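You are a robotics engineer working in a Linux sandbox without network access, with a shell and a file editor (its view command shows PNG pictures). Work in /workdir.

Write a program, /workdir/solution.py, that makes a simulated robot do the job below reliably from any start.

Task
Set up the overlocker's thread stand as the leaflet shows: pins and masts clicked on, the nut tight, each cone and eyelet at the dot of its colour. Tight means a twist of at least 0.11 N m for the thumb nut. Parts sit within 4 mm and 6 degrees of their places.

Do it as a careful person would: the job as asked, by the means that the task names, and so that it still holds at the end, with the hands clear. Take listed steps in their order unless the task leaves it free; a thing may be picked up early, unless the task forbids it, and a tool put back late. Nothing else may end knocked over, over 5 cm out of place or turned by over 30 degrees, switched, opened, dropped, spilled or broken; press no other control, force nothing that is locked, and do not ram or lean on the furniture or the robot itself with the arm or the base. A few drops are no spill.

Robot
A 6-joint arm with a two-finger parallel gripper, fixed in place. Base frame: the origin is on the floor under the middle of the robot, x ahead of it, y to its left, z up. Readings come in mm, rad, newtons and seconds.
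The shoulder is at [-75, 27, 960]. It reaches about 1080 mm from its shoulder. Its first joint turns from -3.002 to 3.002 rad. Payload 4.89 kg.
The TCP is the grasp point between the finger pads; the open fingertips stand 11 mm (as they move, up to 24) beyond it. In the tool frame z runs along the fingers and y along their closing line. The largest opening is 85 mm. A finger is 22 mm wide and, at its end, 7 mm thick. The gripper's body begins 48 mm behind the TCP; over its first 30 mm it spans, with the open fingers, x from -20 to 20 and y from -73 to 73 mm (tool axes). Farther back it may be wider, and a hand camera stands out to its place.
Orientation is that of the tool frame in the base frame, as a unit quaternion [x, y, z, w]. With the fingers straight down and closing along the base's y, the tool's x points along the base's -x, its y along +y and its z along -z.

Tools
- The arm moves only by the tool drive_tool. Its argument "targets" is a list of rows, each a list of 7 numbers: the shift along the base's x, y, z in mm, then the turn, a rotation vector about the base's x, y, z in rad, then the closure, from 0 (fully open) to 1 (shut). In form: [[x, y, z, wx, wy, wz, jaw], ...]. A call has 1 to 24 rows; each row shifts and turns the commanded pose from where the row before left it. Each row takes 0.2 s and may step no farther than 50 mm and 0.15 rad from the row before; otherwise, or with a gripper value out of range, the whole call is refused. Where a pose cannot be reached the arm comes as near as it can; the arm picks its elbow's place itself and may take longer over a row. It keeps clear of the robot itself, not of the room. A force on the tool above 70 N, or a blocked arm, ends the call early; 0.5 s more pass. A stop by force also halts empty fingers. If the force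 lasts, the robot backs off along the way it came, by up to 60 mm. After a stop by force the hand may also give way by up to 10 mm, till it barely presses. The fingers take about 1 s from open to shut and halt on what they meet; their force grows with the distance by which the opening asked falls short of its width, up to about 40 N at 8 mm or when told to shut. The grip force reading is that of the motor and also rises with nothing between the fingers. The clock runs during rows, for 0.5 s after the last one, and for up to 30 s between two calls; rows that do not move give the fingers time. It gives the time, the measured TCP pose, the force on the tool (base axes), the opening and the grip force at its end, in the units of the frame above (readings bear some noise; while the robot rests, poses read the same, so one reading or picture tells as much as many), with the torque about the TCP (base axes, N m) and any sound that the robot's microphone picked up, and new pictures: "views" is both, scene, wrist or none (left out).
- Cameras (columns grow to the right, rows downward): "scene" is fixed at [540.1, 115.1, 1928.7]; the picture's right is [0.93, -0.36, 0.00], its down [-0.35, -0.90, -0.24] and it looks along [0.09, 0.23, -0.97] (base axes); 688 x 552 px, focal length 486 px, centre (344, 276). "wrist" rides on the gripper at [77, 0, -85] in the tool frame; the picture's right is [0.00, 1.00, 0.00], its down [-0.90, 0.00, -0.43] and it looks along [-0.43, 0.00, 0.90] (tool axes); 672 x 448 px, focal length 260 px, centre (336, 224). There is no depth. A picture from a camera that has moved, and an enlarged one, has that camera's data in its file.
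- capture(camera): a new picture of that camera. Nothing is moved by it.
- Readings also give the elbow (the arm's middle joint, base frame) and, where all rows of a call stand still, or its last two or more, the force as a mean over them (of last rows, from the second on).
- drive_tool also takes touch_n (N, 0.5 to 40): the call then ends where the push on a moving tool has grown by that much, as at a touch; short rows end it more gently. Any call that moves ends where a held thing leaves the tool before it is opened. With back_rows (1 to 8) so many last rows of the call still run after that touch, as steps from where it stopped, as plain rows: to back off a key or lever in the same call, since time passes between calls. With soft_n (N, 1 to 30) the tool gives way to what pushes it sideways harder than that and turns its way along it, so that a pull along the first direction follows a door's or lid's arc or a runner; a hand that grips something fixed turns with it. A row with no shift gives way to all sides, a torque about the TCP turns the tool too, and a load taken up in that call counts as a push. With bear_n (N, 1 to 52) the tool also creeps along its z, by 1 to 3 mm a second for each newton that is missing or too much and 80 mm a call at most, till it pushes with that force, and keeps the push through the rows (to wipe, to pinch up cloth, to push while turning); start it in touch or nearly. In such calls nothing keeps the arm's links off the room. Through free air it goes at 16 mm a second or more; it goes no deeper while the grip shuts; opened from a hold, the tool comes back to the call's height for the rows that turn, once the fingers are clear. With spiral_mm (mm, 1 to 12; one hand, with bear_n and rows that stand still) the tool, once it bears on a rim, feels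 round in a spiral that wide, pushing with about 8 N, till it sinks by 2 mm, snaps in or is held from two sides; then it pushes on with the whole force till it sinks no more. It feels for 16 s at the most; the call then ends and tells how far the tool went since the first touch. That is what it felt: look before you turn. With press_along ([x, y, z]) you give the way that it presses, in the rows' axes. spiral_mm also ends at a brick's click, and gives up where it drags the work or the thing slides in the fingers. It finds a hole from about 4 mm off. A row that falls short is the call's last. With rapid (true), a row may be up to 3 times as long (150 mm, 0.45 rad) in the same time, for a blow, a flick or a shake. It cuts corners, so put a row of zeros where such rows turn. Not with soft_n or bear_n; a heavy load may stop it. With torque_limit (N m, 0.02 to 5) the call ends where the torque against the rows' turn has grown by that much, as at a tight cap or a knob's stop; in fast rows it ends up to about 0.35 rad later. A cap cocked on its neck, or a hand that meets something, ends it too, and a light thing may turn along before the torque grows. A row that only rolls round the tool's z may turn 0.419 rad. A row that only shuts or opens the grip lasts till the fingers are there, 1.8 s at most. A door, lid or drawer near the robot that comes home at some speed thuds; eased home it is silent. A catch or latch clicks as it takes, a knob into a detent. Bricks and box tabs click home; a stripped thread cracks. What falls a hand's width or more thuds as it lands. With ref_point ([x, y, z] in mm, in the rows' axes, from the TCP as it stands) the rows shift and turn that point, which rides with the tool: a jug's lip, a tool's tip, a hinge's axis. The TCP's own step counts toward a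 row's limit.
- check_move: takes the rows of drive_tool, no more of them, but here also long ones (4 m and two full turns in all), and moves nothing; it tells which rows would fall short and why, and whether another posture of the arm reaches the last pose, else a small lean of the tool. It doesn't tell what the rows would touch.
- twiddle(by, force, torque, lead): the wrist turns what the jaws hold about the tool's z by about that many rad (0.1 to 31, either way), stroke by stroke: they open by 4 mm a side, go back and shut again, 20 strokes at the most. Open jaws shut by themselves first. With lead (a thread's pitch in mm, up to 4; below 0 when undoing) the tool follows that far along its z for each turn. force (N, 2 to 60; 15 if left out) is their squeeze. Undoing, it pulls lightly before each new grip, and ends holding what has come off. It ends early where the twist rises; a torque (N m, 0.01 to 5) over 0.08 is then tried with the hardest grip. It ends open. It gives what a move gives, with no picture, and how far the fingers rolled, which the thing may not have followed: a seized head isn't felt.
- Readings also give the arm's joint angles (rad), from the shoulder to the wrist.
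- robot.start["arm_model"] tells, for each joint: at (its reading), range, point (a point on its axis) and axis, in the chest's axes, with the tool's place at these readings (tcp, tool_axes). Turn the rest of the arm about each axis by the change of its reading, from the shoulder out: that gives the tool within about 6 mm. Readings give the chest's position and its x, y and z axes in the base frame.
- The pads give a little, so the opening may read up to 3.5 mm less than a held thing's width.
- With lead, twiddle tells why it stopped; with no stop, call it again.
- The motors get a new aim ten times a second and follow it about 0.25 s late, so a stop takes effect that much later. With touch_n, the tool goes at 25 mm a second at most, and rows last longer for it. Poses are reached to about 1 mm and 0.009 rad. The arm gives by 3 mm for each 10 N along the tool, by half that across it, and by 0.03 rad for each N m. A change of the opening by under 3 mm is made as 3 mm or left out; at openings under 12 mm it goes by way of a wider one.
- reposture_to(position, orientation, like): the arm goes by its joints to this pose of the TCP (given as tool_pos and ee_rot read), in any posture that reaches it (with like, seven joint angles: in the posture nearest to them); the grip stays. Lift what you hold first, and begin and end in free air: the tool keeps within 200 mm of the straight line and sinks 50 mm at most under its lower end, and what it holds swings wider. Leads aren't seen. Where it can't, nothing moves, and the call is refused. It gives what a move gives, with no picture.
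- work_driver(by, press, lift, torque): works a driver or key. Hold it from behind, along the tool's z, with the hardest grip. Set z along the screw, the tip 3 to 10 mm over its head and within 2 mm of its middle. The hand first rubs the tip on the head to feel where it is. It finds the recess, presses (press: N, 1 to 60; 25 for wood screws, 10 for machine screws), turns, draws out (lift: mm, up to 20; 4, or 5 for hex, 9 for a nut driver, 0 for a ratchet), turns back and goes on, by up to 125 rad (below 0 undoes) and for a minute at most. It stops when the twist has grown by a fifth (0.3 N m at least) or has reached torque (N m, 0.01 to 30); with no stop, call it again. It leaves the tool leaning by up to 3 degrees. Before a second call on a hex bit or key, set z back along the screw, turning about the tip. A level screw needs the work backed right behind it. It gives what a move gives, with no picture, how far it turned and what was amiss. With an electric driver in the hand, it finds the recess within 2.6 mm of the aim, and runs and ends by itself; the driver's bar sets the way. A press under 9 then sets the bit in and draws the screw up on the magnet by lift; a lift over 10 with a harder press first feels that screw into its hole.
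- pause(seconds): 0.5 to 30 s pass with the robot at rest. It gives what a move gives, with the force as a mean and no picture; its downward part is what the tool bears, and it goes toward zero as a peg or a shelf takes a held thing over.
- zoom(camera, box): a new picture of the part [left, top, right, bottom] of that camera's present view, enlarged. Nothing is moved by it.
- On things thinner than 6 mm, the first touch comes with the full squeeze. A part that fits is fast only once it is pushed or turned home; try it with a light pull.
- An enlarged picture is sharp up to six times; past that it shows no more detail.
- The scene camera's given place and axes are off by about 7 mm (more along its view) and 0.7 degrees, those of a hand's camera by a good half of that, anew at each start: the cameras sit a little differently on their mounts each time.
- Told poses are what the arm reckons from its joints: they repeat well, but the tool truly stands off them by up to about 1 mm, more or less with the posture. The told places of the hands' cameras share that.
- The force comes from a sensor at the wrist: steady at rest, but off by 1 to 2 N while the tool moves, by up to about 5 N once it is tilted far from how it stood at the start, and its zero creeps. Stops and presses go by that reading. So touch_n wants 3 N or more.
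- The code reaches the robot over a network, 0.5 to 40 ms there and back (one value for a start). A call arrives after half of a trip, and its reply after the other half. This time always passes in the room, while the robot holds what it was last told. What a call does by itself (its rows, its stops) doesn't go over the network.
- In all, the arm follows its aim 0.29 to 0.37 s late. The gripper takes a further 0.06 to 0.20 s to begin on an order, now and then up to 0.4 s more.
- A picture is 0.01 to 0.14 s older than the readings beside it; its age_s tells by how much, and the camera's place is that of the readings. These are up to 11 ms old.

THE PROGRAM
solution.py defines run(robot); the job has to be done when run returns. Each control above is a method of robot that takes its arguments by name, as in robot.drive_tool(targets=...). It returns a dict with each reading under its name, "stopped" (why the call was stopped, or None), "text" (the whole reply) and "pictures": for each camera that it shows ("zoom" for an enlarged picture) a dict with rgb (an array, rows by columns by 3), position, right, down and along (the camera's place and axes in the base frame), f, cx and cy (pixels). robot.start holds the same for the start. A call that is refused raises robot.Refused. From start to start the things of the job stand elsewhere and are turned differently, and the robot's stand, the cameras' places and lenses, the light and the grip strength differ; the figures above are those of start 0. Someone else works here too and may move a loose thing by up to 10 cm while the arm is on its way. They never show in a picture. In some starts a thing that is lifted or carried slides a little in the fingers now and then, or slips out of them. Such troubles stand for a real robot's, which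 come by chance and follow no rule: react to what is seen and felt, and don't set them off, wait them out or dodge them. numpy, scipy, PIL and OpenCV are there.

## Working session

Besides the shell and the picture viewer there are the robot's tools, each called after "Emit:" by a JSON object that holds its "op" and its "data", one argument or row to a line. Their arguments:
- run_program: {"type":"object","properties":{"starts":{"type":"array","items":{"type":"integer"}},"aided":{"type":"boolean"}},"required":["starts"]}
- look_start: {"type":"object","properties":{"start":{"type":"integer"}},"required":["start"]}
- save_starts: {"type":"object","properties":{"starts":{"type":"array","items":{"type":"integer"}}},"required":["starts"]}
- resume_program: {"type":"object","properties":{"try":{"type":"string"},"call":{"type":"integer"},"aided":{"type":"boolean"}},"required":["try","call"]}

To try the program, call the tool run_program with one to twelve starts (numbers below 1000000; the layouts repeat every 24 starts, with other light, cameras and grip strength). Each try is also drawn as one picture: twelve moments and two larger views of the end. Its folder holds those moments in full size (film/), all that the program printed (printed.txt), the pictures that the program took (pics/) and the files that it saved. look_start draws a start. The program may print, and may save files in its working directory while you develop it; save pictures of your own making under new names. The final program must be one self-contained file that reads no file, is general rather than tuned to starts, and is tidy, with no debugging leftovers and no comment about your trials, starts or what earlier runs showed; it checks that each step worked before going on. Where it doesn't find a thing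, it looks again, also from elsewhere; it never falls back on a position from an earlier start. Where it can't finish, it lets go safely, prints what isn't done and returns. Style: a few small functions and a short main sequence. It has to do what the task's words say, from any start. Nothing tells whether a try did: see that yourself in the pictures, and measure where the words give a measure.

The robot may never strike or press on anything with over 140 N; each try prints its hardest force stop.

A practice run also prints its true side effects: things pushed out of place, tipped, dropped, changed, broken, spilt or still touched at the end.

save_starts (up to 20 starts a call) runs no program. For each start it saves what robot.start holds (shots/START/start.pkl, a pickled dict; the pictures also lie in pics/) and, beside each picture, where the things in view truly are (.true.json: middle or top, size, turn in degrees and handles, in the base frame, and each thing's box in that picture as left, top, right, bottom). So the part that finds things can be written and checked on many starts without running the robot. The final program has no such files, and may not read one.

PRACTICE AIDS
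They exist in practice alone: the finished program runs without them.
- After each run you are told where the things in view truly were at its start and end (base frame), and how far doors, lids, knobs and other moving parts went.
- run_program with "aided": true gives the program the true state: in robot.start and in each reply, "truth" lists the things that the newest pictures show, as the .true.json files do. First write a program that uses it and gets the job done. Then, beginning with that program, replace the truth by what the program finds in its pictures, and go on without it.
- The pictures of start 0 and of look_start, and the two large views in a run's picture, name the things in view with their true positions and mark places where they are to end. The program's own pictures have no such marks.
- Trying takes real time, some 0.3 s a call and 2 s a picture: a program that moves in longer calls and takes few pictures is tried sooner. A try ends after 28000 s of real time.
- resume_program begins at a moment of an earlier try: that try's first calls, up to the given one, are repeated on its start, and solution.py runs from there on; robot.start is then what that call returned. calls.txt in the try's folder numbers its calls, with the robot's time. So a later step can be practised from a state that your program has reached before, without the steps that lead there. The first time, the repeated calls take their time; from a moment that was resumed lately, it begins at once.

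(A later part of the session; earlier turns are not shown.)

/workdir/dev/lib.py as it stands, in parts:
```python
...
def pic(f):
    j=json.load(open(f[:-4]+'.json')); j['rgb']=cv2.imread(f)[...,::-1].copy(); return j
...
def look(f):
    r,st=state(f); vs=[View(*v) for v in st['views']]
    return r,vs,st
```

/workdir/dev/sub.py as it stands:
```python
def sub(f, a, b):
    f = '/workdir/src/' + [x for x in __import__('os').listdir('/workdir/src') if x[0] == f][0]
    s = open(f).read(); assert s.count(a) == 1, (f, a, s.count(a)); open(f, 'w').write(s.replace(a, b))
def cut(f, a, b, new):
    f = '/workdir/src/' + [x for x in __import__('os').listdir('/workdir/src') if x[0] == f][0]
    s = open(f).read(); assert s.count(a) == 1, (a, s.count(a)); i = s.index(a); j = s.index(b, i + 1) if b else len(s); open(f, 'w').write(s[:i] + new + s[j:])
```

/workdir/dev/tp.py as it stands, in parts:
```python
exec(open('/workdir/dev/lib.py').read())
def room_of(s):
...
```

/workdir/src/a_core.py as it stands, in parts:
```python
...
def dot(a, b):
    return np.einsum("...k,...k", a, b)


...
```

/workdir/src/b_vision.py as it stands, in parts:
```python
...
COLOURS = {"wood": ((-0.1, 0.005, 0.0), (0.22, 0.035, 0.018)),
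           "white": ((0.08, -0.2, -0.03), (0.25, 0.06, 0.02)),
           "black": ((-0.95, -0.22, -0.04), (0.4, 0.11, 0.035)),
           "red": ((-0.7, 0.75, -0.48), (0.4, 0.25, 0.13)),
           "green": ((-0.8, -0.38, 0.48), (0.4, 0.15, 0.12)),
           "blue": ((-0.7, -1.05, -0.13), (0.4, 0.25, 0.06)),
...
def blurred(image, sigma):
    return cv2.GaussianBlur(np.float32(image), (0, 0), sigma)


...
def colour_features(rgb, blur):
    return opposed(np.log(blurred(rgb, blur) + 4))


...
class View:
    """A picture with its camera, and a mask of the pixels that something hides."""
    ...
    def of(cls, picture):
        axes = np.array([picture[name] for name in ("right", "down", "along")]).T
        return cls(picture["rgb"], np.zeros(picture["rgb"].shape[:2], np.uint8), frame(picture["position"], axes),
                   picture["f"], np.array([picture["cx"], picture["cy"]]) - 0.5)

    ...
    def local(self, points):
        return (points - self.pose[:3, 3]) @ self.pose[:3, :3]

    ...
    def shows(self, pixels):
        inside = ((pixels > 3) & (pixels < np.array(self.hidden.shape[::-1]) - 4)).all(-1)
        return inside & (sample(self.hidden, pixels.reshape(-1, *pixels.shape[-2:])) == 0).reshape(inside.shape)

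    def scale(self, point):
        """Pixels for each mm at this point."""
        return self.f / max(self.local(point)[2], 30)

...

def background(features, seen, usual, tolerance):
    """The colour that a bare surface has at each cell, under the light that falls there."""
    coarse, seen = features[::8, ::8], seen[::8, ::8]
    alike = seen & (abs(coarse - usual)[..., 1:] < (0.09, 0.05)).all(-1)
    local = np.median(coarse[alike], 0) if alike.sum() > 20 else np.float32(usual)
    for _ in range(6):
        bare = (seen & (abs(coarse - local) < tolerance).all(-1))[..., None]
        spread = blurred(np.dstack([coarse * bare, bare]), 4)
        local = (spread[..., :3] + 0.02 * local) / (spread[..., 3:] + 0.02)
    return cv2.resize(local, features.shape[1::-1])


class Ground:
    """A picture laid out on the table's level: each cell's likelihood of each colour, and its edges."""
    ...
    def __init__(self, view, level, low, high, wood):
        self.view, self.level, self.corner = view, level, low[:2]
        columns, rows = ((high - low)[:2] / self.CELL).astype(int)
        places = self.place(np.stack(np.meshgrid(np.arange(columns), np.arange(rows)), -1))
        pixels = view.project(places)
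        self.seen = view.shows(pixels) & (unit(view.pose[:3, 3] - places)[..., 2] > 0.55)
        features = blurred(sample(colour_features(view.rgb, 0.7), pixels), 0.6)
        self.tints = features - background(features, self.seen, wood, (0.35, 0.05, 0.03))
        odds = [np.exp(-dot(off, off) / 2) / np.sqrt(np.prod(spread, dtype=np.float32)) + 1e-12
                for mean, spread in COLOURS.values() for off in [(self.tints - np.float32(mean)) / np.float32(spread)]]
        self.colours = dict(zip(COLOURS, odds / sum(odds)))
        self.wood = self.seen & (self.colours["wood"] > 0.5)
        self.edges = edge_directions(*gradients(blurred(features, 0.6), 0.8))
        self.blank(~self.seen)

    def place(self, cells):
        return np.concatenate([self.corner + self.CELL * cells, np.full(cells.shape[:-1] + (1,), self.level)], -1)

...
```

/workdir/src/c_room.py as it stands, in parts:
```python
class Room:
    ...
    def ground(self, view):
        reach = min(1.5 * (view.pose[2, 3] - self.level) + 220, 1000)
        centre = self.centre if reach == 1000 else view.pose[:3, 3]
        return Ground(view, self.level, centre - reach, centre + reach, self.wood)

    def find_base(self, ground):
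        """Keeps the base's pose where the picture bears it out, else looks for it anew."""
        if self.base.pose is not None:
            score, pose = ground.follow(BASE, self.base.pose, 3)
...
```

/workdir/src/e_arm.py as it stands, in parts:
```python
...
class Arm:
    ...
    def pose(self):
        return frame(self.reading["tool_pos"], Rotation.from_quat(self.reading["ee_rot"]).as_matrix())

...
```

```bash
cd /workdir && cat src/e_arm.py && sed -n 1,260p src/f_job.py
```

```text
# ---------------------------------------------------------------- the arm

STILL = [np.zeros(6)]
GIVE = 0.38   # mm that the arm yields for each N


def rolls(angle, rate):
    """Rows that turn an upright tool clockwise, by no more than rate each."""
    count = int(abs(angle) / rate) + 1
    return [np.r_[0, 0, 0, -angle / count * UP]] * count


class Arm:
    """The robot's controls, in terms of poses."""

    def __init__(self, robot):
        self.robot, self.reading = robot, robot.start
        self.opening = FULL_OPENING   # as asked for
        self.mount = np.eye(4)        # from the hand camera's told pose to its true one
        self.unclicked = False        # a part has been heard to pop off
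        self.stopped, self.sounds = None, ""

    @property
    def pose(self):
        return frame(self.reading["tool_pos"], Rotation.from_quat(self.reading["ee_rot"]).as_matrix())

    @property
    def joints(self):
        return np.delete(self.reading["joint angles"], 2)

    @property
    def width(self):
        return max(self.reading["gripper_width"], 0)

    def call(self, control, **arguments):
        self.reading = getattr(self.robot, control)(**arguments)
        heard = str(self.reading.get("heard", ""))
        self.sounds, self.unclicked = self.sounds + heard, self.unclicked or "pop" in heard
        self.stopped = self.reading["stopped"] or ("out of reach" if "out of reach" in self.reading["text"] else None)
        return self.stopped

    def drive(self, rows, **options):
        """Runs rows of shifts and turns; returns why they were stopped, if they were."""
        targets = [[*map(float, row), 1 - self.opening / FULL_OPENING] for row in rows]
        for first in range(0, len(targets), 24):
            stopped = self.call("drive_tool", targets=targets[first:first + 24], **options)
            if stopped:
                return stopped
        return None

    def move(self, *poses, **options):
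        """Goes through poses in straight lines; returns why it was stopped, if it was."""
        rows = []
        for step in (between(a, b) for a, b in pairwise([self.pose, *poses])):
            count = int(max(norm(step[:3]) / 49, norm(step[3:]) / 0.148)) + 1
            rows += [step / count] * count
        return self.drive(rows + STILL * ("touch_n" not in options), **options)

    def follow(self, path, strides):
        """Goes along a path of joint angles, in rows of about the given lengths."""
        poses = [self.pose]
        tools = skeleton(path)[-1]
        for (pose, after), stride in zip(pairwise(tools), strides):
            step = between(poses[-1], after)
            if norm(step[:3]) > stride or norm(step[3:]) > stride / 325:
                poses.append(pose)
        if self.move(*poses[1:], tools[-1]):
            raise Setback(f"the arm stopped short ({self.stopped})")
        if abs(self.joints - path[-1]).max() > 0.25:
            raise Setback("the arm did not get where it was sent")

    def settle(self, goal):
        """Moves to a pose and takes out what it can of the error that remains."""
        for _ in range(3):
            if self.move(goal):
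                raise Setback(f"the arm stopped short ({self.stopped})")
            if norm(between(self.pose, goal) * [1, 1, 0.3, 70, 70, 70]) < 0.7:
                return

    def press(self, force, **options):
        """Pushes straight down with a force, then eases off again."""
        before = self.reading
        self.drive(STILL * 6, bear_n=force, press_along=[0, 0, -1], **options)
        print(f"      bear {self.reading['tool_pos']} {self.reading['ft_force']} {self.reading['ft_torque']} {self.stopped}")  #DEV
        self.ease(before)

    def ease(self, before):
        """Takes off the push that has built up since an earlier reading."""
        push = max(self.reading["ft_force"][2] - before["ft_force"][2], 0)
        self.drive([np.r_[GIVE * push * UP, 0, 0, 0]] + STILL)

    def grip(self, opening):
        self.opening = float(np.clip(opening, 0, FULL_OPENING))
        self.drive(STILL * 3)

    def hand_view(self):
        """A picture from the hand, and the tool's pose as it was taken."""
        view = View.of(self.robot.capture(camera="wrist")["pictures"]["wrist"])
        tool = view.pose @ inv(CAMERA)
        view.pose = view.pose @ self.mount
        return view.without(apply(tool, box_corners(hand_boxes(self.width)))), tool

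    def scene_view(self, fix, sharp):
        """A picture from the fixed camera; a sharp one is pieced together from four enlargements."""
        view = View.of(self.robot.capture(camera="scene")["pictures"]["scene"])
        if sharp:
            height, width = view.hidden.shape
            rgb = np.float32(cv2.resize(view.rgb, None, fx=2, fy=2))
            for x, y in product((0, width // 2), (0, height // 2)):
                tile = self.robot.zoom(camera="scene", box=[x, y, x + width // 2, y + height // 2])
                tile = cv2.resize(tile["pictures"]["zoom"]["rgb"], (width, height))
                window = rgb[2 * y:2 * y + height, 2 * x:2 * x + width]
                window[:] = tile * (blurred(window, 8) + 4) / (blurred(tile, 8) + 4)
            view = View(rgb, np.zeros(rgb.shape[:2], np.uint8), view.pose, 2 * view.f, 2 * view.centre + 0.5)
        view.pose = fix @ view.pose
        *limbs, tool = skeleton(self.joints)
        ends = [SHOULDER, *limbs, tool[:3, 3]]
        cube = box_corners(np.array([[[-55] * 3, [55] * 3]]))[0]
        return view.without([np.r_[a + cube, b + cube] for a, b in pairwise(ends)])


# ---------------------------------------------------------------- the job

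THREAD, PITCH = 6.0, 1.0          # the length and pitch of the thread that the nut runs down
NUT_PRESS, NUT_TWIST = 16.0, 0.19  # N and N m; tight is 0.11 N m and over
OVERRUN = 4.0                      # how far past its seat a part is sent, so as to feel it
MOST_MOVES, MOST_SETBACKS = 16, 6  # for one seat; setbacks in a row
MOST_SEATINGS = 26                 # for the sixteen parts, some of which may have to go on again
STROKE = 2.75                      # the wrist's roll to either side


def dots_in(view, base):
    """The middles of the base's dots that a view shows whole: in the base's frame, and in pixels."""
    pose = locate(view, BASE, base, base, [12, 12, 10, 0, 0, 0.03])[0]
    found = []
    for mark in BASE.marks:
        _, normals, _, weights = matches = edge_matches(view, Part("dot", [], [mark]), pose, 3)
        if len(normals) > 15 and norm(normals.mean(0)) < 0.25:
            shift = np.linalg.lstsq(np.c_[normals * weights[:, None], weights], misfit(view, pose, matches))[0][:2]
            middle = mark.corners.mean(0)
            found.append(np.r_[middle, view.project(apply(pose, middle))[0] - shift])
    return np.reshape(found, (-1, 5))


def fit_camera(views, base):
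    """The hand camera's error on its mount and the base's pose, from views of the base's dots."""
    def unpack(values):
        return twist(values[:6]), frame(values[6:9]) @ base @ turn(UP, values[9])

    def errors(values):
        mount, pose = unpack(values)
        return np.concatenate([replace(view, pose=view.pose @ mount).project(apply(pose, seen[:, :3])) - seen[:, 3:]
                               for view, seen in zip(views, dots)])

    def residuals(values):
        return np.r_[errors(values).ravel(), values[:6] / [30, 30, 30, 0.06, 0.06, 0.06]]

    dots = [dots_in(view, base) for view in views]
    values = least_squares(residuals, np.zeros(10), x_scale="jac").x
    values = least_squares(residuals, values, loss="cauchy", f_scale=0.3, x_scale="jac").x
    print("   camera", values[:3], values[3:6] / DEG, "base", unpack(values)[1][:3, 3], np.sort(norm(errors(values)))[::-3])  #DEV
    if (norm(errors(values)) < 0.6).sum() < 15:
        raise Setback("the views of the base do not agree")
    return unpack(values)


class Job:
    """The steps of the work, each with the check that it worked."""

    def __init__(self, robot):
        self.arm = Arm(robot)
        self.room = Room(View.of(robot.start["pictures"]["scene"]))
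        self.has_bearings = False
        self.held = None        # the thing in the hand
        self.hold = None        # its pose in the tool frame
        self.held_width = 0.0

    # ------------------------------------------------------------ getting about

    @property
    def bulk(self):
        """The hand's opening and its load."""
        return (self.arm.width, (self.held.part, self.hold)) if self.held else (self.arm.opening, None)

    def travel_to_joints(self, joints, then=(), margin=0.0):
        """Goes to a posture, and then on along a given path; the less room there is, the slower."""
        arm, obstacles = self.arm, Obstacles(self.room, self.held)
        obstacles.level += margin
        opening, load = self.bulk
        path = np.array([*obstacles.route(arm.joints, joints, opening, load), *then])
        gaps = minimum_filter1d([obstacles.clearance(stop, opening, load=load) for stop in path], 9)
        arm.follow(path, np.clip(2 * gaps, 10, 32 if load else 48))

    def travel(self, tool):
        joints = joints_for(tool)
        if np.isinf(posture_cost(joints)):
            raise Setback("a place is out of reach")
        self.travel_to_joints(joints)

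    def park(self, side=1):
        """Folds the arm away, to one side of the table."""
        x, y, _ = self.room.centre - SHOULDER
        swivel = np.clip(np.arctan2(y, x) + 1.2 * side - 0.3, JOINT_LOW[0], JOINT_HIGH[0])
        self.travel_to_joints(np.array([swivel, -0.08, 2.03, 1.95, np.pi / 2, 0]))

    def look_at(self, target):
        """Takes the hand's camera to a view of a point and returns that view."""
        poses = viewpoints(target, (0, 20, -20, 40, -40), (210, 260, 330))
        joints, obstacles = joints_for(poses), Obstacles(self.room)
        costs = posture_cost(joints) + abs(joints - self.arm.joints) @ [0, 0, 0, 3, 3, 3]
        costs += norm((poses @ CAMERA)[:, :3, 3] - target) / 6
        _, k = cheapest(costs, lambda k: 0 if obstacles.clearance(joints[k], FULL_OPENING) > ROOMY - 1 else np.inf)
        if k is None:
            raise Setback("a place cannot be looked at")
        self.travel_to_joints(joints[k])
        return self.arm.hand_view()[0]

    def look_round(self, target, count):
        """Views of a point from as many sides as can be, keeping well above things that are not known."""
        poses = viewpoints(target, (0, 22, -22), (280, 330, 400))
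        joints, obstacles = joints_for(poses), Obstacles(self.room)
        costs = posture_cost(joints) + 30 * (norm((poses @ CAMERA)[:, :3, 3] - target) > 350)
        fit = [k for k in np.argsort(costs)[:np.isfinite(costs).sum()]
               if poses[k, 2, 3] > self.room.level + 185 and obstacles.clearance(joints[k], FULL_OPENING) > ROOMY - 1]
        if len(fit) < count:
            raise Setback("a place cannot be looked at")
        fit, chosen, views = fit[:max(16, (costs[fit] < 25).sum())], fit[:1], []
        while len(chosen) < count:
            chosen.append(max(fit, key=lambda k: norm((joints[chosen] - joints[k]) * [0, 1, 1, 3, 3, 1]).min()))
        for k in chosen[:1] + sorted(chosen[1:], key=lambda k: joints[k, 5]):
            self.travel_to_joints(joints[k], margin=120)
            views.append(self.arm.hand_view()[0])
        return views

    # ------------------------------------------------------------ finding things

    def get_bearings(self):
        """Finds the base, and on it sets both cameras right and measures the table's height."""
        room = self.room
        self.park()
        room.base.pose, room.scene_fix, self.arm.mount = None, np.eye(4), np.eye(4)
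        ground = room.ground(self.arm.scene_view(room.scene_fix, sharp=False))
        room.find_base(ground)
        room.map_table(ground)
        rough = room.base.pose
        views = self.look_round(apply(rough, np.array([0, DOT_Y / 2, PLATE]))[0], 6)
        score, pose = max(room.ground(views[0]).search(BASE, lambda point: room.level), key=lambda t: t[0],
                          default=(0, rough))
        self.arm.mount, room.base.pose = fit_camera(views, pose)
        room.scene_fix, room.level = room.base.pose @ inv(rough), room.base.pose[2, 3]
        self.park()
        ground = room.ground(self.arm.scene_view(room.scene_fix, sharp=True))
        if ground.match(BASE, room.base.pose, 4)[0] < RECOGNISED:
            raise Setback("the base has moved")
        room.recognise(ground)
        room.map_table(ground)
        self.has_bearings = True

    def survey(self, side=1):
        """Looks over the whole table with the fixed camera."""
        self.park(side)
        self.room.recognise(self.room.ground(self.arm.scene_view(self.room.scene_fix, sharp=True)))

    def scrutinise(self, target, doubtful=None):
        """Looks from several sides at a point: for lost things, a doubtful one, and parts that have left their seats."""
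        room, views = self.room, self.look_round(target, 4)
        LOOKED(self, views, target, doubtful)  #DEV
        if doubtful:
            doubtful.lose()
        grounds = [room.ground(view) for view in views]
        for ground in grounds:
            room.track(ground)
        room.seek(grounds, target)
        for thing in reversed(room.things):
            if thing.seat and room.is_topmost(thing):
                scores = [self.measure(view, thing, [5, 5, 0, 0, 0, 0])[1] for view in views
                          if self.unhidden(view, thing).shows(view.project(thing.points)).mean() > 0.7]
                print(f"      on seat {thing.part.name} {np.array(scores)}")  #DEV
                if len(scores) > 1 and max(scores) < 0.4:
                    thing.lose()

    def search(self, part):
        """Looks for the lost things: with the fixed camera, where they were last, and then all over the table."""
        room = self.room
        self.survey(side=-1)
        places = [thing.trace for thing in room.lost if thing.trace is not None] + [room.base.middle]
        places += sorted(room.spots, key=lambda spot: norm(spot - places[0]))
        while room.lost and places:
            with suppress(Setback):
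                self.scrutinise(places[0])
            places = [place for place in places if norm(place - places[0]) > (280 if place[2] == room.level else 100)]
        for thing in room.lost:
            thing.elusive = True
        if not any(thing.part is part for thing in room.loose) and any(thing.part is part for thing in room.lost):
            raise Setback(f"no {part.name} is to be seen")

    def unhidden(self, view, thing):
        """A view without what stands in front of a thing."""
        depth = view.local(thing.middle)[2] + 10
        others = [other for other in self.room.known if other not in (thing, self.room.base)
                  and (thing.part is BASE or view.local(other.middle)[2] < depth)]
        return view.without([shape for other in others for shape in other.shapes])

    def measure(self, view, thing, spread):
        """Fits a thing's outline to a view; returns pose and score."""
        return locate(self.unhidden(view, thing), thing.part, thing.pose, frame(thing.middle), spread)

    def examine(self, thing):
        """Measures a loose thing from near by, and its neighbours with it."""
        room = self.room
        if room.is_astray(thing) or thing.setbacks > 2:
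            self.scrutinise(thing.middle, thing)
        for _ in range(3):
            if thing.pose is None:
                raise Setback(f"the {thing.part.name} is not where it was")
            if thing.seat or room.is_astray(thing):
                return
            expected = thing.middle
            view = self.look_at(expected)
            room.recognise(room.ground(view))
            if thing.pose is not None and norm(thing.middle - expected) < 40:
                turns = thing.part.sides or not thing.upright
                thing.pose, score = self.measure(view, thing, [4, 4, 0, 0, 0, 0.1 * bool(turns)])
                print(f"   examine {thing.part.name} {score:.2f} {thing.middle} moved {thing.middle - expected} {TRUTH(thing)}")  #DEV
                if score > 0.4:
                    return
        raise Setback(f"the {thing.part.name} cannot be made out")

    def shows(self, view, thing, least):
        """Tells if a view shows a thing where it is thought to be."""
        pose, score = self.measure(view, thing, [6, 6, 0, 0, 0, 0])
        print(f"   confirm {thing.part.name} {score:.2f} {between(thing.pose, pose)[:2]} {TRUTH(thing)}")  #DEV
        return score > least and norm(between(thing.pose, pose)) < 4

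    def measure_base(self, view):
        pose, score = self.measure(view, self.room.base, [5, 5, 0, 0, 0, 0.03])
        print(f"   base {score:.2f} {between(self.room.base.pose, pose)[[0, 1, 5]] * [1, 1, 1 / DEG]}")  #DEV
        if score < 0.55:
            raise Setback("the base is not where it was")
        self.room.move_base(pose)

    def measure_hold(self, view, tool):
        """Sees how far the upright thing in the hand has slid down between the fingers."""
        thing = self.held
        expected = tool @ self.hold
        thing.pose, score = locate(view, thing.part, expected, np.eye(4), [0, 0, 14, 0, 0, 0])
        print(f"   hold {score:.2f} slide {thing.pose[2, 3] - expected[2, 3]:.1f} {TRUTH(thing)}")  #DEV
        if score < 0.4:
            raise Setback(f"the {thing.part.name} does not sit in the hand as it should")
        self.hold = inv(tool) @ thing.pose

    # ------------------------------------------------------------ handling things

    def take(self, thing, move):
        """Grips a thing and lifts it off the table."""
        arm = self.arm
        arm.grip(move.width + move.askew + STRADDLE)
        self.travel(raised(move.pick, rise_over(move.pick, arm.opening, thing.points)))
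        if not self.shows(arm.hand_view()[0], thing, 0.3):
            raise Setback(f"the {thing.part.name} is not where it should be")
        if arm.move(move.pick, touch_n=6) and arm.pose[2, 3] > move.pick[2, 3] + 2.5:
            raise Setback(f"the fingers met something on the way to the {thing.part.name}")
        arm.grip(0)
        slip = between(move.pick, arm.pose)
        print(f"   grip {arm.width} slip {slip[:3]} {slip[3:] / DEG} force {arm.reading['ft_force']}")  #DEV
        if not -4.5 < arm.width - move.width < 4.5 + move.askew:
            raise Setback(f"the fingers did not get the {thing.part.name}")
        slip = np.r_[slip[:3] @ move.pick[:3, :3], slip[3:] @ move.pick[:3, :3]] * [1, 0, 1, 0, 1, 0]
        self.held, self.hold, self.held_width = thing, inv(move.grasp @ twist(slip)), arm.width
        if self.lift():
            raise Setback(f"the {thing.part.name} did not come up")
        self.check_hold()

    def lift(self, height=30):
        """Raises the hand by a height and on until it has room, but not into anything; returns why it was stopped."""
        leg, gaps = Obstacles(self.room, self.held).ray(self.arm.joints, UP, *self.bulk)
        tools = skeleton(leg)[-1]
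        merit = np.minimum(gaps, 8) + np.minimum(tools[:, 2, 3] - tools[0, 2, 3] - height, 0)
        return self.arm.move(tools[merit.argmax()], touch_n=6)

    def still_holds(self):
```

```bash
cd /workdir && sed -n 260,560p src/f_job.py; cat dev/hooks.py dev/inject.py dev/lib.py dev/sub.py build.py; cat /tmp/t2.py
```

```text
    def still_holds(self):
        return self.held is not None and self.arm.width > self.held_width - 4

    def check_hold(self):
        if not self.still_holds():
            raise Setback(f"the {self.held.part.name} slipped out of the fingers")

    def let_go(self, way_out=None):
        """Opens the fingers and takes them up and away from the thing."""
        arm, thing = self.arm, self.held
        thing.pose, self.held = arm.pose @ self.hold, None
        arm.grip(arm.width + RELEASE)
        arm.move(raised(arm.pose, rise_over(arm.pose, arm.opening, thing.points)), touch_n=8)
        self.back_out(way_out)
        if Obstacles(self.room).clearance(arm.joints, FULL_OPENING) > 8:
            arm.grip(FULL_OPENING)

    def set_down(self, goal):
        """Puts the thing in the hand on the table."""
        arm, thing = self.arm, self.held
        tool = goal @ inv(self.hold)
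        self.travel(raised(tool, 25))
        if not arm.move(raised(tool, -15), touch_n=3):
            raise Setback(f"the {thing.part.name} did not come down on the table")
        print(f"   down {between(tool, arm.pose)[:3]}")  #DEV
        self.check_hold()
        self.let_go()
        thing.pose = frame((thing.pose - goal)[:3, 3] * [1, 1, 0]) @ goal

    def approach(self, seat, hover):
        """Carries the part to a tool pose over its seat; returns the path that leads back out from there, if any."""
        if not seat.covered:
            return self.travel(hover)
        passages = list(Obstacles(self.room, self.held).passages(hover, entries_to(self.room, seat), *self.bulk))
        if not passages:
            raise Setback("the arm finds no clear way in")
        _, leg = max(passages, key=lambda passage: min(passage[0], 12))
        self.travel_to_joints(leg[0], then=leg)
        return leg[::-1]

    def back_out(self, path):
        if path is not None:
            self.arm.move(skeleton(path[0])[-1])
            self.arm.follow(path, np.full(len(path), 30))

    def put_on(self, seat, goal):
        """Brings the part in the hand home on its seat and lets go of it."""
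        arm, room, thing, part = self.arm, self.room, self.held, seat.part
        offset = inv(room.seat_pose(seat)) @ goal
        drop = part.depth - offset[2, 3]
        way_out = self.approach(seat, raised(goal, drop + HOVER) @ inv(self.hold))
        for attempt in range(3):
            self.check_hold()
            view, tool = arm.hand_view()
            self.measure_hold(view, tool)
            self.measure_base(view)
            home = room.seat_pose(seat) @ offset @ inv(self.hold)
            arm.settle(raised(home, drop + 6))
            short = THREAD if part is NUT else OVERRUN if offset[2, 3] > 1 else 0
            if self.push_home(part, raised(home, short), rim=home[2, 3] + drop - 4 if attempt else np.inf):
                thing.fast = part is not NUT or self.tighten(home)
                self.let_go(way_out)
                thing.seat, thing.pose = seat, room.seat_pose(seat)
                return self.check_seated(thing)
            self.check_hold()
            arm.move(raised(home, drop + HOVER))
        self.back_out(way_out)
        raise Setback(f"the {part.name} did not go home")

    def push_home(self, part, home, rim):
        """Lowers the part and pushes it, feeling round for the hole if it stops above rim; tells if it is home."""
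        def is_home():
            return "snap" in arm.sounds if part.clicks else arm.pose[2, 3] < home[2, 3] + 2.5

        arm = self.arm
        arm.sounds = ""
        for _ in range(3):
            arm.move(raised(home, -OVERRUN), touch_n=4)
            touch = arm.pose[2, 3]
            print(f"   touch {between(home, arm.pose)[:3]} {arm.reading['ft_force']} {arm.reading['ft_torque']}")  #DEV
            if self.still_holds() and (part.clicks or not is_home()):
                arm.press(part.push, **{"spiral_mm": 3} if touch > rim else {})
                print(f"   pressed {between(home, arm.pose)[:3]} {arm.reading['ft_force']} {arm.sounds}")  #DEV
            if is_home() or arm.pose[2, 3] > touch - 3 or not self.still_holds():
                break
        return self.still_holds() and is_home()

    def tighten(self, home):
        """Screws the nut down, stroke by stroke, until it is tight."""
        arm = self.arm
        left = 2 * np.pi * THREAD / PITCH
        for _ in range(14):
            start = arm.joints[5]
            if self.stroke(left - 2 * np.pi * 2 / PITCH):
                return left < np.pi * THREAD / PITCH
            left -= arm.joints[5] - start
            arm.grip(self.held_width + RELEASE)
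            height = home[2, 3] + 4 + max(left, 0) * PITCH / (2 * np.pi)
            arm.move(frame([*home[:2, 3], height], arm.pose[:3, :3]))
            arm.drive(rolls(-STROKE - arm.joints[5], 0.4) + STILL)
            arm.settle(frame([*home[:2, 3], height], arm.pose[:3, :3]))
            arm.grip(0)
            if not self.still_holds():
                break
        return False

    def stroke(self, free):
        """Turns the nut, fast for the first free rad, pressing so that the masts stay clicked; tells if it is tight."""
        arm = self.arm
        slack, start, twist_felt = arm.reading, arm.joints[5], 0.0
        arm.drive(STILL * 3, bear_n=NUT_PRESS)
        for _ in range(30):
            arm.drive(rolls(0.06, 0.03), bear_n=NUT_PRESS)
            twist_felt = arm.reading["ft_torque"][2] - slack["ft_torque"][2]
            ahead = STROKE - arm.joints[5]
            print(f"      roll {arm.joints[5]:.2f} z {arm.pose[2, 3]} twist {twist_felt:.2f} {arm.reading['ft_force']} {arm.width} {arm.sounds}")  #DEV
            if twist_felt > NUT_TWIST or ahead < 0.15:
                break
            if twist_felt < 0.06:
                rate = 0.35 if start + free > STROKE else 0.12
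                arm.drive(rolls(ahead - 0.1, rate), bear_n=NUT_PRESS, torque_limit=0.07)
        arm.ease(slack)
        return twist_felt > NUT_TWIST

    def check_seated(self, thing):
        """Sees that a part has stayed on its seat; if not, it counts as lost."""
        view = self.look_at(thing.middle)
        self.measure_base(view)
        if not self.shows(view, thing, 0.5):
            self.scrutinise(thing.middle)
        if not thing.seat:
            raise Setback(f"the {thing.part.name} did not stay on its seat")
        self.room.recognise(self.room.ground(view))

    # ------------------------------------------------------------ the leaflet's steps

    def advance(self, seat):
        """Makes one move toward filling a seat: puts its part on or in a better place, or clears the way."""
        def effort(thing):
            if room.is_astray(thing):
                return 400 * thing.setbacks - 1000
            move = plan(room, thing, seat)
            return 300 * thing.setbacks + (move.cost if move else 1000)

        room = self.room
        if self.arm.unclicked:
            return self.press_stacks()
        if any(not thing.elusive for thing in room.lost) or all(thing.part is not seat.part for thing in room.loose):
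            return self.search(seat.part)
        things = [thing for thing in room.loose if thing.part is seat.part or room.is_astray(thing)]
        thing = min(things, key=effort) if len(things) > 1 else things[0]
        thing.setbacks += 1
        self.examine(thing)
        if thing.seat or not (thing.part is seat.part or room.is_astray(thing)):
            return
        move = plan(room, thing, seat)
        if not move:
            return self.make_room(thing)
        print(f"   plan {thing.part.name} cost {move.cost:.0f} w {move.width} askew {move.askew} up {move.goal[2, 2]:.0f} seat {bool(move.seat)} lean {np.degrees(np.arccos(-move.pick[2, 2] * .99999)):.0f}->{np.degrees(np.arccos(-(move.goal @ move.grasp)[2, 2] * .99999)):.0f} q {joints_for(move.pick)} -> {joints_for(move.goal @ move.grasp)}")  #DEV
        self.take(thing, move)
        if move.seat:
            self.put_on(move.seat, move.goal)
        else:
            self.set_down(move.goal)
        thing.setbacks, thing.elusive = 0, False

    def make_room(self, thing):
        """Moves the nearest neighbour away from a thing that cannot be taken, or else drags the thing itself."""
        room, near = self.room, cKDTree(thing.points)
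        gaps = {other: near.query(other.points)[0].min() for other in room.loose if other is not thing}
        for other in sorted((other for other in gaps if gaps[other] < (15 if room.is_astray(thing) else 90)), key=gaps.get):
            self.examine(other)
            move = plan_move(room, other, free_spots(room, other, other.tilt))
            if move:
                self.take(other, move)
                return self.set_down(move.goal)
        tool, shift = plan_drag(room, thing)
        print(f"   drag {thing.part.name} at {tool[:3, 3]} along {tool[:3, 2]} by {shift}")  #DEV
        self.touch(tool)
        self.arm.drive([np.r_[shift / 10, 0, 0, 0]] * 10, bear_n=4, press_along=[0, 0, -1])
        print(f"   dragged {self.arm.pose[:3, 3]} {self.arm.reading['ft_force']} {self.arm.stopped}")  #DEV
        thing.pose = frame(shift) @ thing.pose
        self.lift(50)
        self.arm.grip(FULL_OPENING)
        self.scrutinise(thing.middle, thing)

    def touch(self, tool):
        """Brings the shut fingertips down on something that they should meet at a tool pose."""
        self.arm.grip(0)
        self.travel(raised(tool, 25))
        if not self.arm.move(raised(tool, -10), touch_n=3):
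            raise Setback("the fingertips met nothing")

    def press_stacks(self):
        """Presses on the top of each pin and of the mast, so that what has popped off clicks on again."""
        room, arm = self.room, self.arm
        tops = {thing.seat.place[:2]: thing for thing in room.things if thing.seat and thing.part is not HOLDER}
        for thing in sorted(tops.values(), key=lambda thing: -thing.middle[2]):
            with suppress(Setback):
                if not thing.seat.covered:
                    self.touch(plan_touch(room, thing, apply(thing.pose, 2 * thing.part.middle), [(0 * UP, 0)])[0])
                    arm.press(MAST.push)
                    self.lift()
        arm.unclicked = False
        arm.grip(FULL_OPENING)
        self.scrutinise(room.base.middle)

    def put_aside(self):
        """Sets the thing in the hand down on a free spot, in any way that it will rest."""
        arm, room, thing = self.arm, self.room, self.held
        self.lift()
        thing.pose = arm.pose @ self.hold
        for tilt in thing.part.rests:
            goal = best_goal(Obstacles(room, thing), thing.part, inv(self.hold), arm.width, free_spots(room, thing, tilt))[1]
            if goal is not None:
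                return self.set_down(goal)
        raise Setback(f"there is no place for the {thing.part.name}")

    def free_hand(self):
        """Gets the hand empty and up from the table."""
        arm = self.arm
        if self.still_holds():
            with suppress(Setback):
                return self.put_aside()
        if self.still_holds():
            arm.move(raised(arm.pose, self.room.level + 15 - arm.pose[2, 3]), touch_n=3)
            self.let_go()
        elif self.held:
            self.held.pose = arm.pose @ self.hold
            self.held.lose()
            self.held = None
        arm.grip(max(arm.width + RELEASE, arm.opening))
        self.lift(60)

    def recover(self, setbacks):
        """Frees the hand and takes stock, with a close look at the stand if the trouble was there or has come back."""
        place = self.arm.pose[:3, 3]
        self.free_hand()
        if self.has_bearings:
            if setbacks > 1 or self.room.off_plate(place) < 80:
                with suppress(Setback):
                    self.scrutinise(self.room.base.middle)
            self.survey()

    def persist(self, action, is_done):
        """Repeats an action until its aim is reached, starting afresh after each setback; tells if it was."""
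        setbacks = 0
        for _ in range(MOST_MOVES):
            if is_done() or setbacks == MOST_SETBACKS:
                break
            try:
                if setbacks:
                    self.recover(setbacks)
                    if is_done():
                        break
                CHECKPOINT(self)  #DEV
                action()
                setbacks = 0
            except (Setback, self.arm.robot.Refused) as setback:
                print(f"Setback: {setback}.")
                SETBACK(self)  #DEV
                setbacks += 1
        return is_done()

    def fill(self, seat):
        """Works on a seat for as long as it is the next one; tells if the work may go on."""
        return self.persist(partial(self.advance, seat),
                            lambda: self.room.open_seats[:1] != [seat] and not self.arm.unclicked)

    def withdraw(self):
        """Takes the arm, with its hand empty, away from the stand."""
        for _ in range(3):
            with suppress(Setback, self.arm.robot.Refused):
                if self.held:
                    self.free_hand()
                return self.park()
            self.lift(60)

    def report(self):
        undone = [f"{thing.part.name} not on" for thing in self.room.things if not thing.seat]
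        undone += [f"{thing.part.name} not tight" for thing in self.room.things if thing.seat and not thing.fast]
        print(f"Not done: {', '.join(undone)}." if undone else "The thread stand is set up.")


def run(robot):
    job = Job(robot)
    if RESTORE(job) or job.persist(job.get_bearings, lambda: job.has_bearings):
        for _ in range(MOST_SEATINGS):
            if not job.room.open_seats or not job.fill(job.room.open_seats[0]):
                break
    job.withdraw()
    job.report()


# ---- development hooks
import pickle, base64, time, traceback, zlib
np.set_printoptions(precision=2, suppress=True, linewidth=220)
_D = dict(calls=0, truth=[], t0=time.time(), n=0)
_PARTS = {p.name: p for p in [BASE, PIN, HOLDER, MAST, EXTENSION, BAR, NUT, *CONES.values()]}
_SEATS = [s for step in LEAFLET for s in step]
def TRUTH(thing):
    if not _D['truth']: return ''
    t = min(_D['truth'], key=lambda t: norm(np.array(t['centre']) - thing.middle))
    return f"| true {t['name']} {np.array(t['centre']) - thing.middle} yaw {t['yaw']} tilt {t.get('tilt')} z {t.get('foot_top_z')}"
def CHECKPOINT(job):
    r = job.room
    st = dict(room={k: v for k, v in vars(r).items() if k not in ('things', 'base')}, base=r.base.pose, mount=job.arm.mount, opening=job.arm.opening,
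              things=[(t.part.name, t.pose, _SEATS.index(t.seat) if t.seat else None) for t in r.things], reading={k: v for k, v in job.arm.reading.items() if k != 'pictures'})
    pickle.dump(st, open(f"state{_D['calls']}.pkl", 'wb'))
    print(f"@call {_D['calls']} clock {job.arm.reading['clock']} real {time.time() - _D['t0']:.0f} cpu {time.process_time():.0f}")
    if STOP_AFTER is not None:
        _D['n'] += 1
        if _D['n'] > STOP_AFTER: raise SystemExit
def RESTORE(job):
    if not STATE: return False
    st = pickle.loads(zlib.decompress(base64.b64decode(STATE))); r = job.room
    vars(r).update(st['room']); r.base.pose = st['base']; job.arm.mount = st['mount']; job.arm.opening = st['opening']; job.arm.reading = st['reading']
    for t, (n, p, s) in zip(r.things, st['things']): t.pose, t.seat = p, None if s is None else _SEATS[s]
    _D['calls'] = CALL0
    return True
class _Spy:
    def __init__(s, robot):
        s.robot, s.Refused, s.start = robot, robot.Refused, robot.start
        if STATE: s.start = dict(s.start, pictures=dict(scene=dict(rgb=np.full((40, 40, 3), 99, np.uint8), position=[0, 0, 2000], right=[1, 0, 0], down=[0, -1, 0], along=[0, 0, -1], f=1, cx=1, cy=1)))
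    def __getattr__(s, name):
        def call(**kw):
            r = getattr(s.robot, name)(**kw); _D['calls'] += 1; _D['last'] = r.get('text')
            if r.get('pictures') and 'truth' in r: _D['truth'] = r['truth']
            if r.get('stopped') and 'touch_n' not in kw and 'bear_n' not in kw or r.get('heard') not in (None, 'snap'): print('   !', _D['calls'], name, r['stopped'], r.get('heard'))
            return r
        return call
_run = run
def run(robot):
    try: _run(_Spy(robot))
    except SystemExit: pass
    except Exception: print(traceback.format_exc()[-700:], _D.get('last'))
    print(f"end calls {_D['calls']} real {time.time() - _D['t0']:.0f} cpu {time.process_time():.0f}")
_locate = locate
def locate(view, part, pose, pivot, spread, *a, **k):
    out = _locate(view, part, pose, pivot, spread, *a, **k)
    with open('fits.pkl', 'ab') as f:
        pickle.dump(dict(call=_D['calls'], cam=view.pose, hidden=zlib.compress(view.hidden.tobytes(), 1), part=part.name, pose=pose, pivot=pivot, spread=spread, out=out, truth=_D['truth']), f)
    return out
_restore = RESTORE
def RESTORE(job):
    ok = _restore(job)
    if ok: job.room.move_base(job.room.base.pose)
    return ok
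def SETBACK(job):
    _D['s'] = _D.get('s', 0) + 1
    print('   last:', str(_D.get('last'))[:300].replace('\n', ' | '))
    if _D['s'] > MAX_SETBACKS: raise SystemExit
_restore2 = RESTORE
def RESTORE(job):
    ok = _restore2(job); job.has_bearings = ok
    return ok
def _room_state(r):
    return dict(room={k: v for k, v in vars(r).items() if k not in ('things', 'base')}, base=r.base.pose, things=[(t.part.name, t.pose, _SEATS.index(t.seat) if t.seat else None) for t in r.things])
def LOOKED(job, views, target, doubtful):
    print(f"   look round {target} call {_D['calls']}")
    pickle.dump(dict(_room_state(job.room), views=[(np.uint8(v.rgb), v.hidden, v.pose, v.f, v.centre) for v in views], target=target, doubtful=doubtful and job.room.things.index(doubtful), truth=_D['truth']), open(f"look{_D['calls']}.pkl", 'wb'))

# ---- practice only: let go of parts on the last stretch to their seats
REAL_CAP = 4200
_approach, _follow, _checkpoint = Job.approach, Arm.follow, CHECKPOINT
def approach(self, seat, hover):
    rng = _D.setdefault('rng', np.random.default_rng(int(abs(self.room.base.pose[0, 3]) * 100)))
    if seat not in _D.setdefault('dropped', []):
        _D['dropped'].append(seat)
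        if rng.random() < {PIN: .08, HOLDER: .15, MAST: .3, EXTENSION: .6, BAR: .9, NUT: .5}.get(seat.part, .35): _D['drop'] = rng.uniform(15, 130)
    return _approach(self, seat, hover)
def follow(self, path, strides):
    back = _D.pop('drop', None)
    if back is None: return _follow(self, path, strides)
    p = skeleton(path)[-1][:, :3, 3]; left = np.cumsum(norm(np.diff(p, axis=0))[::-1])[::-1]
    n = max(int((left > back).sum()), 2)
    _follow(self, path[:n], strides[:n])
    self.grip(self.width + 10); self.grip(0)
    print(f"   INJECTED drop {back:.0f} mm before the seat at {self.pose[:3, 3]}")
    raise Setback('injected')
Job.approach, Arm.follow = approach, follow
def CHECKPOINT(job):
    _checkpoint(job)
    if time.time() - _D['t0'] > REAL_CAP: raise SystemExit
import pickle,time,sys,glob,os,json
exec(''.join(open(f).read() for f in sorted(glob.glob('/workdir/src/*.py'))))
np.set_printoptions(precision=2, suppress=True, linewidth=220)
TRUTH=lambda t:''
CHECKPOINT=SETBACK=LOOKED=lambda *j:0
PARTS={p.name:p for p in [BASE,PIN,HOLDER,MAST,EXTENSION,BAR,NUT,*CONES.values()]}
SEATS=[s for st in LEAFLET for s in st]
def pic(f):
    j=json.load(open(f[:-4]+'.json')); j['rgb']=cv2.imread(f)[...,::-1].copy(); return j
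def hand(f,mount=np.eye(4),width=85):
    v=View.of(pic(f)); tool=v.pose@inv(CAMERA); v.pose=v.pose@mount
    return v.without(apply(tool,box_corners(hand_boxes(width)))),tool
def state(f):
    st=pickle.load(open(f,'rb')); r=Room.__new__(Room); vars(r).update(st['room']); r.base=Thing(BASE,st['base'])
    r.things=[Thing(PARTS[n],p,None if s is None else SEATS[s]) for n,p,s in st['things']]
    return r,st
def draw(v,items,out,k=3,box=None):
    im=cv2.resize(np.uint8(np.clip(v.rgb,0,255))[...,::-1],None,fx=k,fy=k,interpolation=cv2.INTER_CUBIC)
    allp=[]
    for n,(part,pose) in enumerate(items):
        p=outline(v,part,pose)[0]
        px=(v.project(apply(pose,p))+.5)*k-.5; allp.append(px)
        for x,y in px: cv2.circle(im,(int(x*16),int(y*16)),12,[(255,0,255),(0,255,0),(0,0,255)][n%3],-1,cv2.LINE_AA,4)
    if box is True:
        p=np.concatenate(allp); lo=np.maximum(p.min(0)-20*k,0).astype(int); hi=(p.max(0)+20*k).astype(int); im=im[lo[1]:hi[1],lo[0]:hi[0]]
    elif box: im=im[box[1]*k:box[3]*k,box[0]*k:box[2]*k]
    cv2.imwrite(out,im)
import zlib
def fits(run):
    out=[]
    ps=[(f,json.load(open(f[:-4]+'.json'))) for f in sorted(glob.glob(f"runs/{run}/pics/*wrist.png"),key=lambda f:int(os.path.basename(f).split("_")[0]))]
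    with open(f'runs/{run}/fits.pkl','rb') as f:
        while True:
            try: d=pickle.load(f)
            except EOFError: break
            out.append(d)
    calls=sorted({d['call'] for d in out})
    res=[]; k=0; last=None
    for d in out:
        if d['call']!=last:
            k0=k
            while k<len(ps) and (norm(np.array(ps[k][1]['position'])-d['cam'][:3,3])>8 or norm(np.array(ps[k][1]['along'])-d['cam'][:3,2])>.02): k+=1
            if k==len(ps): k=k0; continue
            cur=k; k+=1; last=d['call']
        v=View.of(pic(ps[cur][0])); d['tool']=v.pose@inv(CAMERA); v.pose=d['cam']; v.hidden=np.frombuffer(zlib.decompress(d['hidden']),np.uint8).reshape(448,672).copy()
        d['view']=v; d['file']=ps[cur][0]; d['part']=PARTS[d['part']]; res.append(d)
    return res
def look(f):
    r,st=state(f); vs=[View(*v) for v in st['views']]
    return r,vs,st
def sub(f, a, b):
    f = '/workdir/src/' + [x for x in __import__('os').listdir('/workdir/src') if x[0] == f][0]
    s = open(f).read(); assert s.count(a) == 1, (f, a, s.count(a)); open(f, 'w').write(s.replace(a, b))
def cut(f, a, b, new):
    f = '/workdir/src/' + [x for x in __import__('os').listdir('/workdir/src') if x[0] == f][0]
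    s = open(f).read(); assert s.count(a) == 1, (a, s.count(a)); i = s.index(a); j = s.index(b, i + 1) if b else len(s); open(f, 'w').write(s[:i] + new + s[j:])
"""build.py final | dev [stop N] [resume TRY CALL] [extra FILE]"""
import sys, glob, base64, zlib, re
a = sys.argv[1:]
s = ''.join(open(f).read() for f in sorted(glob.glob('/workdir/src/*.py')))
if a[0] == 'final':
    s = ''.join(l for l in s.splitlines(True) if '#DEV' not in l).replace('RESTORE(job) or ', '')
else:
    stop = a[a.index('stop') + 1] if 'stop' in a else None
    state, c0 = '', 0
    if 'resume' in a:
        t, c0 = a[a.index('resume') + 1:][:2]
        state = base64.b64encode(zlib.compress(open(f'/workdir/runs/{t}/state{c0}.pkl', 'rb').read())).decode()
    s += f"\nMAX_SETBACKS = {a[a.index(chr(115)+chr(98)) + 1] if chr(115)+chr(98) in a else 3}"
    s += f'\nSTOP_AFTER = {stop}\nCALL0 = {c0}\nSTATE = "{state}"\n' + open('/workdir/dev/hooks.py').read()
    if 'extra' in a: s += open(a[a.index('extra') + 1]).read()
open('/workdir/solution.py', 'w').write(s)
compile(s, 'solution.py', 'exec'); print(len(s.splitlines()), 'lines')
exec(open('/workdir/dev/tp.py').read().split("if __name__")[0])
for f in sys.argv[1:]:
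    r,vs,st=look(f); t0=time.time()
    _D=st['truth']
    def TRUTH(thing):
        t=min(_D,key=lambda t:norm(np.array(t['centre'])-thing.middle)); return f"| true {t['name']} {np.array(t['centre'])-thing.middle} yaw {t['yaw']} tilt {t.get('tilt')}"
    if st['doubtful'] is not None: r.things[st['doubtful']].lose()
    lost=r.lost
    for t in lost: t.elusive=True
    gs=[r.ground(v) for v in vs]
    for g in gs: r.track(g)
    r.seek(gs,st['target']); print(f,time.time()-t0)
    for t in lost:
        if t.pose is None: continue
        print(t.part.name,inv(r.base.pose)@np.r_[t.middle,1],Rotation.from_matrix((inv(r.base.pose)@t.pose)[:3,:3]).as_euler('ZYX',degrees=True))
        t0=time.time(); m=plan(r,t,[s for s in SEATS if s.part is t.part][0]); print('plan',m and (m.cost,m.width,m.pick[:3,2]),time.time()-t0)
        try:
            t0=time.time(); tool,shift=plan_drag(r,t); print('drag',inv(r.base.pose)@np.r_[apply(tool,np.array([0,0,fingertip(0)]))[0],1],tool[:3,2],shift@r.base.pose[:3,:3],time.time()-t0)
        except Setback as e: print(e)
```

```bash
cd /workdir && cp -r src bak/src_027 && cat > /tmp/e1.py <<'EOF'
exec(open('/workdir/dev/sub.py').read())
cut('b', '''        columns, rows = ((high - low)[:2] / self.CELL).astype(int)
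''', '''        self.tints = features''', '''        cells = np.float32([[0, 0], [1, 0], [0, 1]])
        origin, *axes = view.local(self.place(cells))
        lens = np.array([[view.f, 0, view.centre[0]], [0, view.f, view.centre[1]], [0, 0, 1]])
        laid_out = partial(cv2.warpPerspective, M=lens @ np.c_[(axes - origin).T, origin],
                           dsize=((high - low)[:2] / self.CELL).astype(int), flags=cv2.INTER_LINEAR | cv2.WARP_INVERSE_MAP)
        self.seen = laid_out(np.uint8(view.looking_down())) > 0
        features = blurred(laid_out(colour_features(view.rgb, 0.7), borderMode=cv2.BORDER_REPLICATE), 0.6)
''')
sub('b', '''    def scale(self, point):''', '''    def looking_down(self):
        """The mask of those pixels that show something, and at a steep enough angle."""
        pixels = np.float32(np.dstack(np.indices(self.hidden.shape)[::-1]))
        x, y = np.moveaxis((pixels - np.float32(self.centre)) / self.f, -1, 0)
        right, down, along = np.float32(self.pose[2, :3])
        return self.shows(pixels) & (x * right + y * down + along < -0.55 * np.sqrt(x * x + y * y + 1))

    def scale(self, point):''')
sub('b', '''        odds = [np.exp(-dot(off, off) / 2) / np.sqrt(np.prod(spread, dtype=np.float32)) + 1e-12
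                for mean, spread in COLOURS.values() for off in [(self.tints - np.float32(mean)) / np.float32(spread)]]
        self.colours = dict(zip(COLOURS, odds / sum(odds)))
''', '''        odds = np.stack([likeness(self.tints, *colour) for colour in COLOURS.values()])
        self.colours = dict(zip(COLOURS, np.divide(odds, odds.sum(0), out=odds)))
''')
sub('b', '''def background(''', '''def likeness(tints, mean, spread):
    off = cv2.transform(tints, np.c_[np.eye(3), np.negative(mean)] / np.c_[list(spread)])
    return np.exp(-dot(off, off) / 2) / np.prod(spread).item() ** 0.5 + 1e-12


def background(''')
sub('c', '''        centre = self.centre if reach == 1000 else view.pose[:3, 3]
        return Ground(view, self.level, centre - reach, centre + reach, self.wood)
''', '''        centre = self.centre if reach == 1000 else view.pose[:3, 3]
        low, high = centre - reach, centre + reach
        if len(self.spots):
            low, high = np.clip([low, high], self.spots.min(0) - 350, self.spots.max(0) + 350)
        return Ground(view, self.level, low, np.maximum(high, low + 300), self.wood)
''')
EOF
python3 /tmp/e1.py && cat > /tmp/t3.py <<'EOF'
import sys,resource
exec(open('/workdir/dev/lib.py').read())
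r,vs,st=look('runs/027_start31/look468.pkl')
print(r.spots.min(0),r.spots.max(0))
t=time.time(); g=r.ground(vs[0]); print(time.time()-t,g.seen.shape,g.seen.mean(),g.colours['wood'].dtype,g.edges.dtype,g.tints.dtype)
f=sorted(glob.glob('runs/027_start31/pics/*scene.png'))[1]
v=View.of(pic(f)); v.pose=r.scene_fix@v.pose
t=time.time(); g=r.ground(v); print(time.time()-t,g.seen.shape,g.seen.mean())
print(resource.getrusage(resource.RUSAGE_SELF).ru_maxrss/1e3)
EOF
python3 /tmp/t3.py; sed 's#/workdir/src/#/workdir/bak/src_027/#' dev/lib.py > /tmp/lib_old.py; sed 's#/workdir/dev/lib.py#/tmp/lib_old.py#' /tmp/t3.py > /tmp/t3o.py; python3 /tmp/t3o.py; free -m; ls runs | tail -30
```

```text
[  31.32 -859.79  741.57] [1123.32  148.21  741.57]
0.2526247501373291 (926, 926) 0.16244886154248048 float32 float32 float32
0.31190919876098633 (1138, 1194) 0.7585422719926522
310.62
[  31.32 -859.79  741.57] [1123.32  148.21  741.57]
0.2774186134338379 (926, 926) 0.1626774393685654 float32 float32 float32
0.6603837013244629 (1333, 1333) 0.5963523889224369
494.176
               total        used        free      shared  buff/cache   available
Mem:            3984         376        3287          13         552        3608
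Swap:              0           0           0
020_start0
021_start0
022_start0
023_start0
024_start1
024_start7
025_start1
025_start3
025_start6
025_start7
026_start0
026_start10
026_start11
026_start2
026_start4
026_start5
026_start8
026_start9
027_start24
027_start25
027_start26
027_start27
027_start28
027_start29
027_start30
027_start31
027_start32
027_start33
027_start34
027_start35
```

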